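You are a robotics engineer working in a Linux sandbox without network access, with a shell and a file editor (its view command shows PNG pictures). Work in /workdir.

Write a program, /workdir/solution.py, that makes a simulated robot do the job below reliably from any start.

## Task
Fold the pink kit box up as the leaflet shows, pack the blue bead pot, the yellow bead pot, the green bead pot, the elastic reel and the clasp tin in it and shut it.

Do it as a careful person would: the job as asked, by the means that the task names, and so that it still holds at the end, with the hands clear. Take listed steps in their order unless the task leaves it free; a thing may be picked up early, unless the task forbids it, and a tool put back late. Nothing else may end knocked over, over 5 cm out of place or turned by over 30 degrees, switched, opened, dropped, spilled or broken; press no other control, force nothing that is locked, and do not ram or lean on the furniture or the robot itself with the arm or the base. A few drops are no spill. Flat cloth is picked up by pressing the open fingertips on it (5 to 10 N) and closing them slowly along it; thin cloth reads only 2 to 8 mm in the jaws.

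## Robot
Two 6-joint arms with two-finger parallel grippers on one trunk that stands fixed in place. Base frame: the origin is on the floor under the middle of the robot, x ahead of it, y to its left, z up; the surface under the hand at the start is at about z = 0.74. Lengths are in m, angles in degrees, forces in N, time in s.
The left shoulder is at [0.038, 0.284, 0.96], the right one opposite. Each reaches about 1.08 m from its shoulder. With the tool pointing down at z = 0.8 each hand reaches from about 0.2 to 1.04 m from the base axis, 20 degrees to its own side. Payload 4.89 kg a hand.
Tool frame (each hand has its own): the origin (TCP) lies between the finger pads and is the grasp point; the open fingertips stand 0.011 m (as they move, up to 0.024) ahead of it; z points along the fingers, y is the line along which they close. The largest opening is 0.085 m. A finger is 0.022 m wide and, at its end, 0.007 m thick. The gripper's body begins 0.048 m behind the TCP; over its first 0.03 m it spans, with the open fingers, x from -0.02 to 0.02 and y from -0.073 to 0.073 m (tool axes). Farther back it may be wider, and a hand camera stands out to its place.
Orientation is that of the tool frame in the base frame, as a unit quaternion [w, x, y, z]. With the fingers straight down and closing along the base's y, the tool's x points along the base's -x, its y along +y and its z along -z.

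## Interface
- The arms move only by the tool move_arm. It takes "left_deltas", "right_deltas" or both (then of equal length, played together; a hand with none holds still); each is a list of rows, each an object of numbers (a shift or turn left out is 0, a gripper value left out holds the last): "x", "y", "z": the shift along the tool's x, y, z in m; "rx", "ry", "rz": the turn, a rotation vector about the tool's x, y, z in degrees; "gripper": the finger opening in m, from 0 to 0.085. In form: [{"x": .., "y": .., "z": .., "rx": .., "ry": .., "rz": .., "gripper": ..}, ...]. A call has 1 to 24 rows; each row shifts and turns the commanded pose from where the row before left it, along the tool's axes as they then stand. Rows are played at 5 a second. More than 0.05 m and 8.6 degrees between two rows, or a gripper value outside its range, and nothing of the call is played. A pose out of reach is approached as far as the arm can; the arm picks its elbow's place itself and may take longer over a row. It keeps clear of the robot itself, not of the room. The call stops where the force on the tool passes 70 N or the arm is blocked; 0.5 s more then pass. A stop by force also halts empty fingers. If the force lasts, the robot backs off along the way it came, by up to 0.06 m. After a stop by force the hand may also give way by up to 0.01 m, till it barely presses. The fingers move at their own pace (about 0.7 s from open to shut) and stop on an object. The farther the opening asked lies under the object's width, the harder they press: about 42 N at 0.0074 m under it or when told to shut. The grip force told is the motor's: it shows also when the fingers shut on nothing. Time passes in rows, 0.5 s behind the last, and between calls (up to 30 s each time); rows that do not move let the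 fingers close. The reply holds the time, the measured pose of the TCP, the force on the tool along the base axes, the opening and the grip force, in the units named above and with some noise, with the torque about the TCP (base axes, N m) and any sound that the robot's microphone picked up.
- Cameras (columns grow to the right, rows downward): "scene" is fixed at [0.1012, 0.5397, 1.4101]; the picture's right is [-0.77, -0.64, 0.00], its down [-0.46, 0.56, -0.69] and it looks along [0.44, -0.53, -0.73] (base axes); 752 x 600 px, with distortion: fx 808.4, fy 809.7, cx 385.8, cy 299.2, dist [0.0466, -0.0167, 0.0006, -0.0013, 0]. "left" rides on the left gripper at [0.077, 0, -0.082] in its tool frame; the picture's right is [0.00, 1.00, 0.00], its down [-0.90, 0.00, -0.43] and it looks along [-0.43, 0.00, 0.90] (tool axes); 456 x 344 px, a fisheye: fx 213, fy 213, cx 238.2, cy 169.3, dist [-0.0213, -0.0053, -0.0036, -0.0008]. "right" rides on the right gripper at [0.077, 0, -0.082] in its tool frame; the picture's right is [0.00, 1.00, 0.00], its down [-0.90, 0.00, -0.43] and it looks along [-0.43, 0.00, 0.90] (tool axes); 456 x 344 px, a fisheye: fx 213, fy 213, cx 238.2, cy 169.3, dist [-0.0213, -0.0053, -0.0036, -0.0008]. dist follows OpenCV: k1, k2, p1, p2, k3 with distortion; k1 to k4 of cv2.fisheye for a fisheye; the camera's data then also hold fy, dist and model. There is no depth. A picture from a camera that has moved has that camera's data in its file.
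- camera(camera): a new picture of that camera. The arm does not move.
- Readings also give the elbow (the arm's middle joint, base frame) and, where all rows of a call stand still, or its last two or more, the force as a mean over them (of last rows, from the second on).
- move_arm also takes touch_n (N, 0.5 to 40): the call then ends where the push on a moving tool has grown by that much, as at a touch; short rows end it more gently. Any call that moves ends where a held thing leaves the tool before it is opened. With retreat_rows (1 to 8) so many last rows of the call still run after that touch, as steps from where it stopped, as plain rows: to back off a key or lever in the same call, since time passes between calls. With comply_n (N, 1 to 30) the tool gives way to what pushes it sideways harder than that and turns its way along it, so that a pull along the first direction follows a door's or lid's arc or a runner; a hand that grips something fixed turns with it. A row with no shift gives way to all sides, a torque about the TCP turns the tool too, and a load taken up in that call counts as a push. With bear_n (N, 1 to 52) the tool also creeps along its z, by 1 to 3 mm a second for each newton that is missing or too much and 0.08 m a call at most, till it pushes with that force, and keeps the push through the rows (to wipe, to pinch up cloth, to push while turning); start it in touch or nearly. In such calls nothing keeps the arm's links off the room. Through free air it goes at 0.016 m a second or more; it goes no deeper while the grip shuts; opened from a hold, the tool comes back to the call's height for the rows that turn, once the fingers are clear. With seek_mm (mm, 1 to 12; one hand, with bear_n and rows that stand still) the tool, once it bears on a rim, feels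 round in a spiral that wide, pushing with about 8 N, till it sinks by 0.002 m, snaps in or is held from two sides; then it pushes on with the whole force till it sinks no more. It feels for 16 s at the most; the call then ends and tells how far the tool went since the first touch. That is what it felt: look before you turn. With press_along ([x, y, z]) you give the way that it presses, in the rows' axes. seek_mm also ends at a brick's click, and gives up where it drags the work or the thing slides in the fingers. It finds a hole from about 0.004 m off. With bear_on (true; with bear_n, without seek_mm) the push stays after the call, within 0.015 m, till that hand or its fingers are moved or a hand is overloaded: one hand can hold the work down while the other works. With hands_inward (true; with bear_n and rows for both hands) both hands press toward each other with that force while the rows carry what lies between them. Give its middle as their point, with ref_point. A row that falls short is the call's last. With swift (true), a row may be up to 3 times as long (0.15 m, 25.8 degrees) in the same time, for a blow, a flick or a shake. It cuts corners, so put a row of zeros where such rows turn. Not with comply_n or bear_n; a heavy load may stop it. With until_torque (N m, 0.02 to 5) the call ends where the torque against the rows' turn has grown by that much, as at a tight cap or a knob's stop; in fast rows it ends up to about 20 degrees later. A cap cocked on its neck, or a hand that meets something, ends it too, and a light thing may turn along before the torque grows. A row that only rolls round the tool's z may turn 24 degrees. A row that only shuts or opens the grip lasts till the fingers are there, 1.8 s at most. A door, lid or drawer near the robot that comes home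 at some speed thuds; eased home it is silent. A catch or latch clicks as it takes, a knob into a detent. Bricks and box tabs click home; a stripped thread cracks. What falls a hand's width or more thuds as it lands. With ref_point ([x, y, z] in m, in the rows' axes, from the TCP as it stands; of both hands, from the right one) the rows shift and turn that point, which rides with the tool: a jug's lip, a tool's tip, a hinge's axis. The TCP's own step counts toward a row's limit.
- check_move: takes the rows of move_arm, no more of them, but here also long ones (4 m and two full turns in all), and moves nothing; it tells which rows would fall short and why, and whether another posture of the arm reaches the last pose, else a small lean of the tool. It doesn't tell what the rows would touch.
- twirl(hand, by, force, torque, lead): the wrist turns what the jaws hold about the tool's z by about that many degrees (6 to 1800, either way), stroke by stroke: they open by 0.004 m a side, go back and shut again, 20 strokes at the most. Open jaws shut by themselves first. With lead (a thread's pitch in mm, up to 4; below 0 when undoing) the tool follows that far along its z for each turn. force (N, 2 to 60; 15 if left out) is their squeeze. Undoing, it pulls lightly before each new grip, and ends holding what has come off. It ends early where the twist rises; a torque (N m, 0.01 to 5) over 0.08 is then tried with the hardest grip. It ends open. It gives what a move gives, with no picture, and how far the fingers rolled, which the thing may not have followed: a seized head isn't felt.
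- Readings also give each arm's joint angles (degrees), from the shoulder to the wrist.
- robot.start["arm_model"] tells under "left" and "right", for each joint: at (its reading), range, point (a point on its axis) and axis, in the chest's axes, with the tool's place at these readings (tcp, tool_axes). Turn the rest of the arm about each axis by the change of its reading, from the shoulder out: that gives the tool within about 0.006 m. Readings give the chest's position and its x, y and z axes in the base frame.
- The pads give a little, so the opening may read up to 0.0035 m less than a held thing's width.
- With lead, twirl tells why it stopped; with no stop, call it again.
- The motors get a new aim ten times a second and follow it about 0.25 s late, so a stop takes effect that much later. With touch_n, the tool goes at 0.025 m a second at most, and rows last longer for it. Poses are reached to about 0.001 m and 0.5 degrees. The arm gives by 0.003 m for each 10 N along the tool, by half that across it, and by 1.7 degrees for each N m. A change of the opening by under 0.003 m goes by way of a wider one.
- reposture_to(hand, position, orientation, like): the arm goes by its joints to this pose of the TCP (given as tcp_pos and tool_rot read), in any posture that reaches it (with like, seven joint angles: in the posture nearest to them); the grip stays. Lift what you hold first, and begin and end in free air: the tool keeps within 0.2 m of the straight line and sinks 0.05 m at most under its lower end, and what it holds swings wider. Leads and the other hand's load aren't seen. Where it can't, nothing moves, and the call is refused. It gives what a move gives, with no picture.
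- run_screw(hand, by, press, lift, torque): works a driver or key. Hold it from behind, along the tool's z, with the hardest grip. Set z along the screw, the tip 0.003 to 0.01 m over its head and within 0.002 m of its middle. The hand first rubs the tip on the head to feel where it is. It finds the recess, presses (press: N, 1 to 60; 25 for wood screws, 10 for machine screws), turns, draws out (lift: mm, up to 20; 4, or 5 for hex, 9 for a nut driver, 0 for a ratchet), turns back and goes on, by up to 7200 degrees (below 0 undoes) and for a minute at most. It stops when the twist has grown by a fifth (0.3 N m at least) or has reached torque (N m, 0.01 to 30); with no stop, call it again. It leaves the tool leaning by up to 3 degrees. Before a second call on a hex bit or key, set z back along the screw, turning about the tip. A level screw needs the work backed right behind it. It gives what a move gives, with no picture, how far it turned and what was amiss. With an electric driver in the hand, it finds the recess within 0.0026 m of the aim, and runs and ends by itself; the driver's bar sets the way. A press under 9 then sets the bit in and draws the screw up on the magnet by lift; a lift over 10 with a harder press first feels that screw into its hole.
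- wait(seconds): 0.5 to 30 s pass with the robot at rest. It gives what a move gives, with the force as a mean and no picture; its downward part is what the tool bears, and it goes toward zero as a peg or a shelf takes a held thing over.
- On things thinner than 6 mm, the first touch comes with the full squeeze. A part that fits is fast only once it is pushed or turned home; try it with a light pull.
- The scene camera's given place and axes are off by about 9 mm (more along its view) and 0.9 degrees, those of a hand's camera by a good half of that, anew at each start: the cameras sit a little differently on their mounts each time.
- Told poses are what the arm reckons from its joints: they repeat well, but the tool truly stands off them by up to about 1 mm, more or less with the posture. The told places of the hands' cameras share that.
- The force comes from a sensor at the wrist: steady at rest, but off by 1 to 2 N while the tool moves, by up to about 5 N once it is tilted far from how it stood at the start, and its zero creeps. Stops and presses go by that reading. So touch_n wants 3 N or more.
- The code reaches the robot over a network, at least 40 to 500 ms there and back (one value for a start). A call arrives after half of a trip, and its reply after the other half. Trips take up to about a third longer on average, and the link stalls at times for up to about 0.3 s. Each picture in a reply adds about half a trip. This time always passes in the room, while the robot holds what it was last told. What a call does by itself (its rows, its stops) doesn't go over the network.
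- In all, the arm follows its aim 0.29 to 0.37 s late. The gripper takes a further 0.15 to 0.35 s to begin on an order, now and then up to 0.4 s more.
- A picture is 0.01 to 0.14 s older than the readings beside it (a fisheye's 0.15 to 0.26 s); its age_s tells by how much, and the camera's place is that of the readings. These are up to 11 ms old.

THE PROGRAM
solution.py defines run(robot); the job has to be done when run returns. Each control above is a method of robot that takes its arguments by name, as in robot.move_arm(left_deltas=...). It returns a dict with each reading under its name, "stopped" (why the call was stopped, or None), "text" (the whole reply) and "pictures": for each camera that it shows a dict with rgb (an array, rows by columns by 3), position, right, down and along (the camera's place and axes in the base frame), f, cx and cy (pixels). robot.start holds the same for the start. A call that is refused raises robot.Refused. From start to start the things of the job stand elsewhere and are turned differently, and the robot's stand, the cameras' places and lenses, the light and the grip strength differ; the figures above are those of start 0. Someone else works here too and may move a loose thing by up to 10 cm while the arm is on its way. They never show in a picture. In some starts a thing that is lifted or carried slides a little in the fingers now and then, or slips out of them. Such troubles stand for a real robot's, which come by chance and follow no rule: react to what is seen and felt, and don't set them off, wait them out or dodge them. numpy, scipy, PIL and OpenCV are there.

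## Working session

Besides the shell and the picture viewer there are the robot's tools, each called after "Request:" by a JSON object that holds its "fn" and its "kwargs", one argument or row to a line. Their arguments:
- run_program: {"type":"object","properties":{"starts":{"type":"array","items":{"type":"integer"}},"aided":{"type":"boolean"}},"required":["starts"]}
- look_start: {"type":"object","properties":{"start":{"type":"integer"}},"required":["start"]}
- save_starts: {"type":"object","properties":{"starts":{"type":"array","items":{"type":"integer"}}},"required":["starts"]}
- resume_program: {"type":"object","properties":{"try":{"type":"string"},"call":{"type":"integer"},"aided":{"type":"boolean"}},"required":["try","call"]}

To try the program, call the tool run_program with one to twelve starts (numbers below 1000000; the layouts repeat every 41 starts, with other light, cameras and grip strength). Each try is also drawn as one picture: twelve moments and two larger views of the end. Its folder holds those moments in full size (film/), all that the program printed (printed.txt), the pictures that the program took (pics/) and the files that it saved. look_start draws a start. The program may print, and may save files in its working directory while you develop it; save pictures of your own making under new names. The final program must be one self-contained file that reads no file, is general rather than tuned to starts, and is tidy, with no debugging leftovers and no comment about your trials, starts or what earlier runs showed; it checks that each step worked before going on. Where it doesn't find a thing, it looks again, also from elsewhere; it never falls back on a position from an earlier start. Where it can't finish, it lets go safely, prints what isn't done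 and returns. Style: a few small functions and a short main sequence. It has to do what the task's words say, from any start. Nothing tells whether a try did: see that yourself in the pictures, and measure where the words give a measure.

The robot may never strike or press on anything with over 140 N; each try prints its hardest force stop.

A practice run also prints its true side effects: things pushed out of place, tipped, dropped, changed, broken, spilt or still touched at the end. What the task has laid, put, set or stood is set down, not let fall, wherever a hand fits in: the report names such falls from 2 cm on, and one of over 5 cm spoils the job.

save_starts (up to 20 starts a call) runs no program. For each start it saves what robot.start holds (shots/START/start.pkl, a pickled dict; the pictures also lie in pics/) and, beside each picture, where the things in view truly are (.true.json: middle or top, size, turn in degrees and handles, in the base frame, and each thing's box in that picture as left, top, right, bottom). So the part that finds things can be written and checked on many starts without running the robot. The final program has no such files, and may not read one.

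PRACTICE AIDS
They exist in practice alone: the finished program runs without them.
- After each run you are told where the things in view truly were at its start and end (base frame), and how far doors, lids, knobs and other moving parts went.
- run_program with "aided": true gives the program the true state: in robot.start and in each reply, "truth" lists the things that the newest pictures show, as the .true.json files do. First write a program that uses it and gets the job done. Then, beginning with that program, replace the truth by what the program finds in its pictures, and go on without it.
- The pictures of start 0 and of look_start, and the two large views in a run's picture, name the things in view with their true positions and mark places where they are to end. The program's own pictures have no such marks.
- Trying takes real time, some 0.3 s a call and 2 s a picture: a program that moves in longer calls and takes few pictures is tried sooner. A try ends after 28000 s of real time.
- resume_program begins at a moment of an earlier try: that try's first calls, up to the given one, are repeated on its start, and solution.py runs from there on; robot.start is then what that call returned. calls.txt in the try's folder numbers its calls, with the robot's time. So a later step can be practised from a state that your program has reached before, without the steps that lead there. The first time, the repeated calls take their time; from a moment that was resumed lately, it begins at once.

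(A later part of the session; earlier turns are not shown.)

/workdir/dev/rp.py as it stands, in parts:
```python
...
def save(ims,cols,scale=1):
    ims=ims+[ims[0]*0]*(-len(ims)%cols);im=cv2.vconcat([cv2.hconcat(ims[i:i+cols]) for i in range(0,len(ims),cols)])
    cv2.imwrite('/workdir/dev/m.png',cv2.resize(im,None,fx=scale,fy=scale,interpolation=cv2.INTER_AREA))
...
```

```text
truly, at the start (base frame, m): pink kit box middle [0.428, 0.059, 0.741], turned 169.0 degrees; bead pot middle [0.614, 0.125, 0.748], turned 104.0 degrees; pink kit box inside top [0.428, 0.058, 0.743], turned 169.0 degrees; bead pot middle [0.603, 0.041, 0.748], turned -33.0 degrees; bead pot middle [0.592, 0.247, 0.748], turned 110.0 degrees; elastic reel middle [0.599, -0.099, 0.748], turned -77.0 degrees; clasp tin middle [0.589, -0.177, 0.748], turned -76.0 degrees; orange t-shirt middle [0.487, 0.424, 0.77], its own corners (two of the hem, then the upper outer ends) [[0.505, 0.416, 0.745], [0.471, 0.475, 0.745], [0.449, 0.511, 0.749], [0.553, 0.351, 0.745]], the middle of its top edge [0.487, 0.539, 0.745], 24% lying open; grey basket middle [0.48, 0.44, 0.76], turned -90.0 degrees; pink kit box inner wall middle [0.46, 0.219, 0.741], turned to 0.0 degrees (shut 90.0, open 0.0); pink kit box left lid wing middle [0.476, -0.166, 0.741], turned to 0.0 degrees (shut 90.0, open 0.0); pink kit box wall top middle [0.455, 0.192, 0.741], turned to -0.0 degrees (shut 90.0, open 0.0); pink kit box left front ear middle [0.549, 0.145, 0.741], turned to -0.0 degrees (shut 90.0, open 0.0); pink kit box front wall middle [0.449, 0.164, 0.741], turned to -0.0 degrees (shut 90.0, open 0.0); pink kit box lid flap middle [0.368, -0.24, 0.741], turned to 0.0 degrees (shut 90.0, open 0.0); pink kit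 box lid middle [0.387, -0.145, 0.741], turned to 0.0 degrees (shut 90.0, open 0.0)
truly, at the end (base frame, m): pink kit box middle [0.427, 0.055, 0.741], turned 176.0 degrees; pink kit box inside top [0.427, 0.053, 0.743], turned 176.0 degrees; orange t-shirt middle [0.487, 0.424, 0.77], its own corners (two of the hem, then the upper outer ends) [[0.505, 0.416, 0.745], [0.471, 0.475, 0.745], [0.449, 0.511, 0.749], [0.553, 0.351, 0.745]], the middle of its top edge [0.487, 0.539, 0.745], 24% lying open; grey basket middle [0.48, 0.44, 0.76], turned -90.0 degrees; pink kit box wall top middle [0.433, 0.133, 0.792], turned to 82.3 degrees (shut 90.0, open 0.0); pink kit box front wall middle [0.434, 0.136, 0.767], turned to 89.5 degrees (shut 90.0, open 0.0); pink kit box inner wall middle [0.433, 0.129, 0.768], turned to 96.8 degrees (shut 90.0, open 0.0); pink kit box lid flap middle [0.433, 0.125, 0.769], turned to 86.6 degrees (shut 90.0, open 0.0)
truly, parts that move: pink kit box inner wall turns from 90 (shut) to 0 (open) degrees: 0 at the start, 0 to 99.4 on the way, 96.8 at the end; pink kit box left lid wing turns from 90 (shut) to 0 (open) degrees: 0 at the start, 0 to 153.5 on the way, 91.8 at the end; pink kit box wall top turns from 90 (shut) to 0 (open) degrees: -0 at the start, -0 to 96.9 on the way, 82.3 at the end; pink kit box left front ear turns from 90 (shut) to 0 (open) degrees: -0 at the start, -27.9 to 169.3 on the way, 89.6 at the end; pink kit box front wall turns from 90 (shut) to 0 (open) degrees: -0 at the start, -0.2 to 90.5 on the way, 89.5 at the end; pink kit box lid flap turns from 90 (shut) to 0 (open) degrees: 0 at the start, 0 to 141.7 on the way, 86.6 at the end; pink kit box lid turns from 90 (shut) to 0 (open) degrees: 0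 at the start, -1.4 to 93.1 on the way, 93.1 at the end; pink kit box right front ear turns from 90 (shut) to 0 (open) degrees: -0 at the start, -42.4 to 168.5 on the way, 89.6 at the end
The box is packed and shut.

start 369: the program ran to its end; ended at 774 s after 314 calls; force stops 0; side effects: none; picture: runs/085_start369/film.png
truly, at the start (base frame, m): pink kit box middle [0.415, 0.101, 0.741], turned 146.0 degrees; bead pot middle [0.607, 0.204, 0.748], turned -14.0 degrees; pink kit box inside top [0.414, 0.1, 0.743], turned 146.0 degrees; bead pot middle [0.581, 0.005, 0.748], turned -115.0 degrees; bead pot middle [0.568, -0.076, 0.748], turned 145.0 degrees; elastic reel middle [0.49, -0.17, 0.748], turned -113.0 degrees; clasp tin middle [0.523, -0.245, 0.748], turned -84.0 degrees; pink kit box wall top middle [0.491, 0.213, 0.741], turned to -0.0 degrees (shut 90.0, open 0.0); pink kit box front wall middle [0.475, 0.19, 0.741], turned to -0.0 degrees (shut 90.0, open 0.0); pink kit box inner wall middle [0.507, 0.236, 0.741], turned to 0.0 degrees (shut 90.0, open 0.0); pink kit box left front ear middle [0.559, 0.133, 0.741], turned to -0.0 degrees (shut 90.0, open 0.0); pink kit box left side middle [0.499, 0.044, 0.741], turned to -0.0 degrees (shut 90.0, open 0.0); pink kit box right front ear middle [0.391, 0.247, 0.741], turned to -0.0 degrees (shut 90.0, open 0.0); pink kit box right side middle [0.331, 0.159, 0.741], turned to -0.0 degrees (shut 90.0, open 0.0); orange t-shirt middle [0.487, 0.424, 0.77], its own corners (two of the hem, then the upper outer ends) [[0.505, 0.416, 0.745], [0.471, 0.475, 0.745], [0.449, 0.511, 0.749], [0.553, 0.351, 0.745]], the middle of its top edge [0.487, 0.539, 0.745], 24% lying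 open; leaflet middle [0.782, -0.011, 0.873], turned -100.0 degrees
truly, at the end (base frame, m): pink kit box middle [0.488, 0.124, 0.741], turned 164.0 degrees; orange t-shirt middle [0.487, 0.424, 0.77], its own corners (two of the hem, then the upper outer ends) [[0.505, 0.416, 0.745], [0.471, 0.475, 0.745], [0.449, 0.511, 0.749], [0.553, 0.351, 0.745]], the middle of its top edge [0.487, 0.539, 0.745], 24% lying open; grey basket middle [0.48, 0.44, 0.76], turned -90.0 degrees; pink kit box wall top middle [0.509, 0.199, 0.792], turned to 82.9 degrees (shut 90.0, open 0.0); pink kit box front wall middle [0.51, 0.202, 0.767], turned to 89.5 degrees (shut 90.0, open 0.0); pink kit box inner wall middle [0.508, 0.196, 0.768], turned to 96.2 degrees (shut 90.0, open 0.0); pink kit box lid flap middle [0.507, 0.191, 0.767], turned to 85.9 degrees (shut 90.0, open 0.0); pink kit box right side middle [0.415, 0.145, 0.767], turned to 91.3 degrees (shut 90.0, open 0.0); pink kit box right lid wing middle [0.418, 0.139, 0.77], turned to 91.6 degrees (shut 90.0, open 0.0); pink kit box lid middle [0.486, 0.117, 0.79], turned to 93.8 degrees (shut 90.0, open 0.0)
truly, parts that move: pink kit box wall top turns from 90 (shut) to 0 (open) degrees: -0 at the start, -0 to 97.6 on the way, 82.9 at the end; pink kit box front wall turns from 90 (shut) to 0 (open) degrees: -0 at the start, -0 to 90.5 on the way, 89.5 at the end; pink kit box inner wall turns from 90 (shut) to 0 (open) degrees: 0 at the start, 0 to 99.8 on the way, 96.2 at the end; pink kit box left front ear turns from 90 (shut) to 0 (open) degrees: -0 at the start, -49.1 to 169.5 on the way, 89.6 at the end; pink kit box left side turns from 90 (shut) to 0 (open) degrees: -0 at the start, -0 to 151.9 on the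 way, 90.4 at the end; pink kit box right front ear turns from 90 (shut) to 0 (open) degrees: -0 at the start, -54.1 to 169.9 on the way, 89.6 at the end; pink kit box right side turns from 90 (shut) to 0 (open) degrees: -0 at the start, -0 to 153.3 on the way, 91.3 at the end; pink kit box left lid wing turns from 90 (shut) to 0 (open) degrees: 0 at the start, 0 to 154.5 on the way, 92.3 at the end
The box is packed and shut.

start 373: the program ran to its end; ended at 729 s after 303 calls; force stops 0; side effects: none; picture: runs/085_start373/film.png
truly, at the start (base frame, m): pink kit box middle [0.616, 0.07, 0.741], turned 111.0 degrees; bead pot middle [0.941, 0.058, 0.748], turned -154.0 degrees; pink kit box inside top [0.615, 0.069, 0.743], turned 111.0 degrees; bead pot middle [0.794, -0.042, 0.748], turned -111.0 degrees; bead pot middle [0.734, -0.108, 0.748], turned 148.0 degrees; elastic reel middle [0.589, -0.137, 0.748], turned -143.0 degrees; clasp tin middle [0.58, -0.227, 0.748], turned -7.0 degrees; pink kit box right side middle [0.58, 0.164, 0.741], turned to -0.0 degrees (shut 90.0, open 0.0); pink kit box right back ear middle [0.481, 0.126, 0.741], turned to 0.0 degrees (shut 90.0, open 0.0); pink kit box back wall middle [0.517, 0.031, 0.741], turned to -0.0 degrees (shut 90.0, open 0.0); pink kit box right front ear middle [0.68, 0.203, 0.741], turned to -0.0 degrees (shut 90.0, open 0.0); leaflet middle [0.839, -0.254, 0.873], turned -124.0 degrees; pink kit box right lid wing middle [0.386, 0.079, 0.741], turned to 0.0 degrees (shut 90.0, open 0.0); pink kit box front wall middle [0.716, 0.108, 0.741], turned to -0.0 degrees (shut 90.0, open 0.0); pink kit box lid middle [0.422, -0.005, 0.741], turned to -0.0 degrees (shut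 90.0, open 0.0); pink kit box wall top middle [0.742, 0.118, 0.741], turned to -0.0 degrees (shut 90.0, open 0.0)
truly, at the end (base frame, m): pink kit box right side middle [0.58, 0.156, 0.767], turned to 89.6 degrees (shut 90.0, open 0.0); pink kit box right lid wing middle [0.579, 0.149, 0.771], turned to 91.3 degrees (shut 90.0, open 0.0)
truly, parts that move: pink kit box right side turns from 90 (shut) to 0 (open) degrees: -0 at the start, -0 to 146.7 on the way, 89.6 at the end; pink kit box right back ear turns from 90 (shut) to 0 (open) degrees: 0 at the start, -27.9 to 169.2 on the way, 88 at the end; pink kit box back wall turns from 90 (shut) to 0 (open) degrees: -0 at the start, -0.2 to 35.3 on the way, 35.3 at the end; pink kit box right front ear turns from 90 (shut) to 0 (open) degrees: -0 at the start, -27.9 to 170.1 on the way, 89.6 at the end; pink kit box right lid wing turns from 90 (shut) to 0 (open) degrees: 0 at the start, 0 to 152.8 on the way, 91.3 at the end; pink kit box front wall turns from 90 (shut) to 0 (open) degrees: -0 at the start, -0.1 to 90.5 on the way, 89.5 at the end; pink kit box lid turns from 90 (shut) to 0 (open) degrees: -0 at the start, -0.3 to 93.1 on the way, 93.1 at the end; pink kit box wall top turns from 90 (shut) to 0 (open) degrees: -0 at the start, -0 to 98.2 on the way, 82 at the end
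The box is packed and shut.
```

```bash
cd /workdir && cat /tmp/ver.py; python3 /tmp/ver.py 085; tail -42 runs/085_start351/calls.txt | tr '\n' ';'
```

```text
import sys,glob,json,numpy as np
from PIL import Image,ImageDraw
runs=sorted(glob.glob('/workdir/runs/%s_*'%sys.argv[1]))
w,h=228,172
im=Image.new('RGB',(w*6,h*((len(runs)+2)//3)))
for i,R in enumerate(runs):
    n=sorted(glob.glob(R+'/pics/*.png')); num=[int(k.split('/')[-1][:3]) for k in n]
    single=[k for k,a in zip(n,num) if a-1 not in num and a+1 not in num]
    def pinkish(k):
        a=np.asarray(Image.open(k).convert('RGB'))[40:220,120:340].astype(int); return ((a[...,0]>a[...,1]+25)&(a[...,2]>a[...,1])).sum()
    for j,k in enumerate((single[-1],max(n[-2:],key=pinkish))):
        p=Image.open(k).crop((68,10,388,251)).resize((w,h)); ImageDraw.Draw(p).text((2,2),R[-3:],fill='yellow'); im.paste(p,(w*(2*(i%3)+j),h*(i//3)))
im.save('/tmp/m.png')
269 728.2 s camera;270 732.6 s move_arm;271 733.1 s camera;272 735.5 s move_arm;273 737.6 s move_arm;274 739.6 s move_arm;275 741.6 s move_arm;276 747.3 s move_arm;277 747.8 s camera;278 750.8 s move_arm;279 753.8 s move_arm;280 755.6 s move_arm;281 757.5 s move_arm;282 758.0 s camera;283 764.8 s move_arm;284 765.2 s camera;285 766.0 s camera;286 769.4 s move_arm;287 769.8 s camera;288 770.5 s camera;289 779.8 s move_arm;290 781.5 s move_arm;291 782.0 s camera;292 782.7 s camera;293 785.8 s move_arm;294 787.9 s move_arm;295 790.1 s move_arm;296 792.6 s move_arm;297 797.8 s move_arm;298 803.1 s move_arm;299 805.2 s move_arm;300 808.1 s move_arm;301 811.2 s move_arm;302 813.9 s move_arm;303 815.9 s move_arm;304 819.3 s move_arm;305 830.2 s wait;306 833.1 s move_arm;307 834.9 s move_arm;308 835.3 s camera;309 836.0 s camera;310 842.8 s move_arm;
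```

View /tmp/m.png

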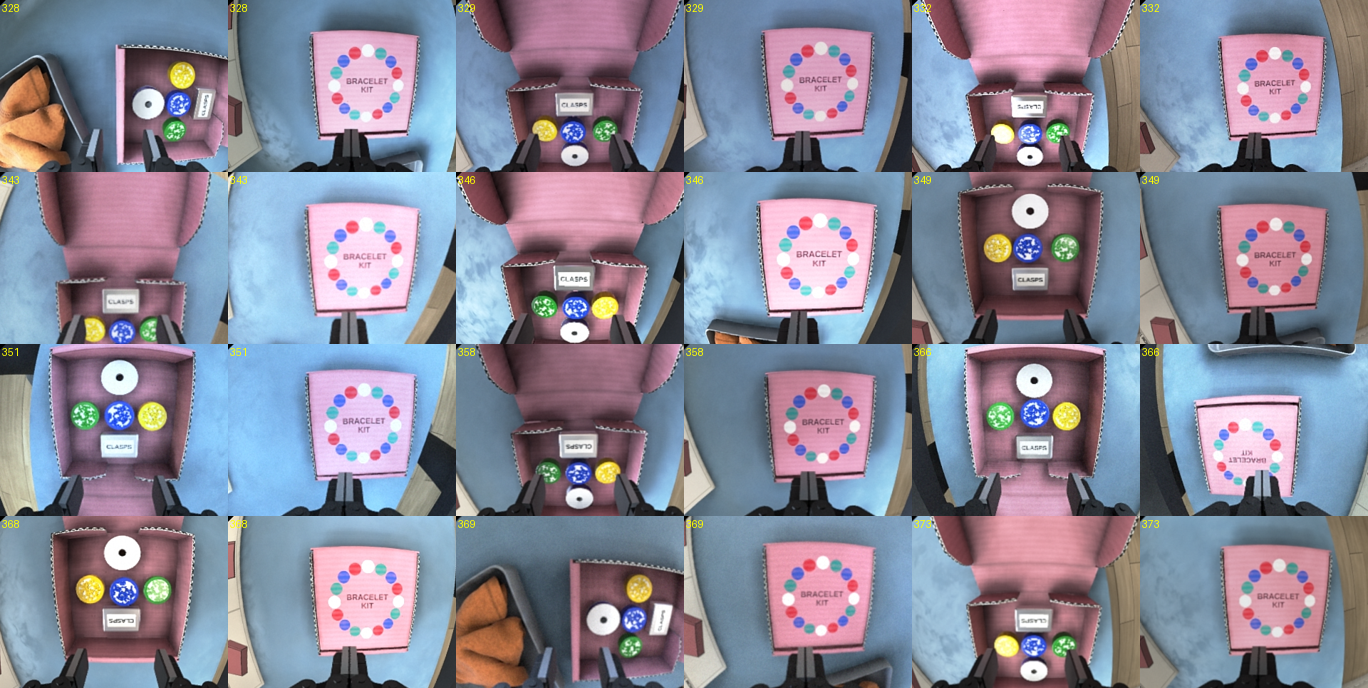

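```bash
cd /workdir && cat > /tmp/v2.py <<'EOF'
import glob,json,numpy as np
from PIL import Image,ImageDraw
def files(n):
    R='/workdir/runs/085_start%d'%n
    calls=[int(l.split()[0]) for l in open(R+'/calls.txt') if 'camera' in l]
    f=[f for f in sorted(glob.glob(R+'/pics/*.png')) if '/000_' not in f]
    return dict(sorted(zip(calls[::-1],f[::-1])))
T=[]
for n in (332,346,351):
    F=files(n);c=list(F)
    single=[k for k in c if k-1 not in F and k+1 not in F]
    # a pair of pictures between single ones during packing = the fresh look after a miss
    last=single[-16:]
    for a,b in zip(last,last[1:]):
        if any(a<k<b for k in c) and b-a<12: T+=[(n,a,F[a]),(n,b,F[b])]
F=files(343);s=[k for k in F if k-1 not in F and k+1 not in F];T+=[(343,s[-1],F[s[-1]]),(343,s[-4],F[s[-4]]),(343,list(F)[-4],F[list(F)[-4]])]
F=files(351);T+=[(351,284,F[284]),(351,285,F[285])]
w,h=342,258;im=Image.new('RGB',(w*4,h*((len(T)+3)//4)))
for i,(n,c,f) in enumerate(T):
    p=Image.open(f).resize((w,h));ImageDraw.Draw(p).text((2,2),'%d call %d'%(n,c),fill='yellow');im.paste(p,(w*(i%4),h*(i//4)))
im.save('/tmp/m.png')
EOF
python3 /tmp/v2.py
```

```text
(no output)
```

View /tmp/m.png

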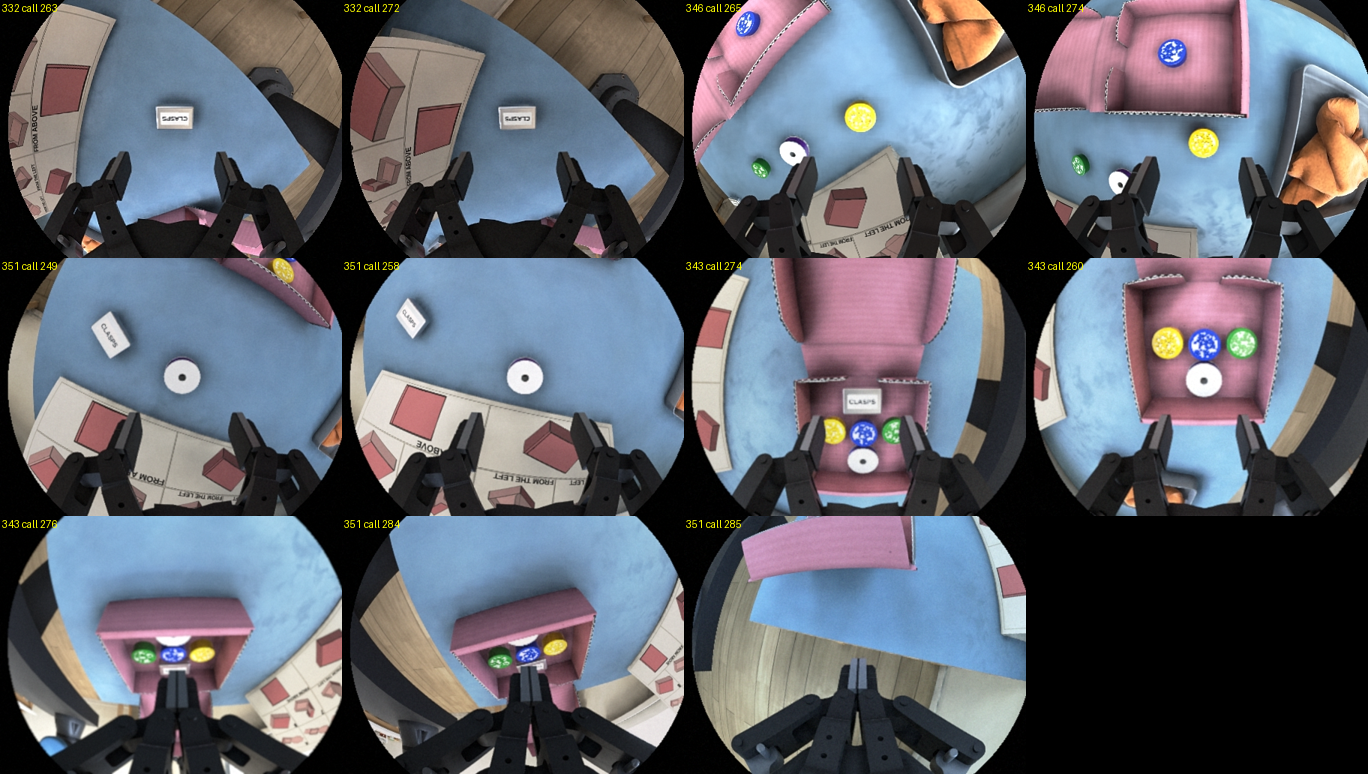

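```bash
cd /workdir && cmp solution.py dev/final_085.py && echo same; python3 -m py_compile solution.py && echo compiles; grep -nE "open\(|truth|imwrite|pickle|time\.sleep|trial|TODO|debug" solution.py; grep -n "print(" solution.py; grep -n "#" solution.py | grep -v -- "-----"; wc -l solution.py
```

```text
same
compiles
233:    def footprint(self, box):
247:        inside = np.float32(stencil.footprint(Box(turn(Z, yaw), angles)))
433:        card = cv2.dilate(chart.footprint(box), disc(3)) > 0
1383:            print(f'{goal}: {trouble}')
1395:    print('Not done: ' + ', '.join(goal for goal, *_ in to_do) if to_do else 'The box is packed and shut.')
18:TABLE = 0.74        # height of the table top
19:CARD = 0.0026       # thickness of the card
20:TIP = 0.0235        # how far the shut fingertips stand ahead of the TCP
21:HOVER = 0.1         # height at which the fingertips pass over the walls
26:# For each thing: its width between the jaws and its width across them.
191:        # How much redder and bluer than the table each pixel is.
398:    ground |= hull(largest_part(ground)) == 0       # what lies beyond the table's edge
416:        if name.endswith('pot'):    # top and side together have their middle halfway up
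441:        # The basket with the orange cloth is low; anything else may lean up high.
707:            self.box = box      # one camera alone tells only a clear move from noise
812:            if carry(aim[holder], Z * TIP)[2] > TABLE + 0.03:     # do not scrape over a wall's edge
1017:    if amiss():     # from higher up the cameras see more of the box
1181:    cell.box = cell.box.bent({'back wall': 45, 'lid': 15})      # where the cover would spring back to
1395 solution.py
```

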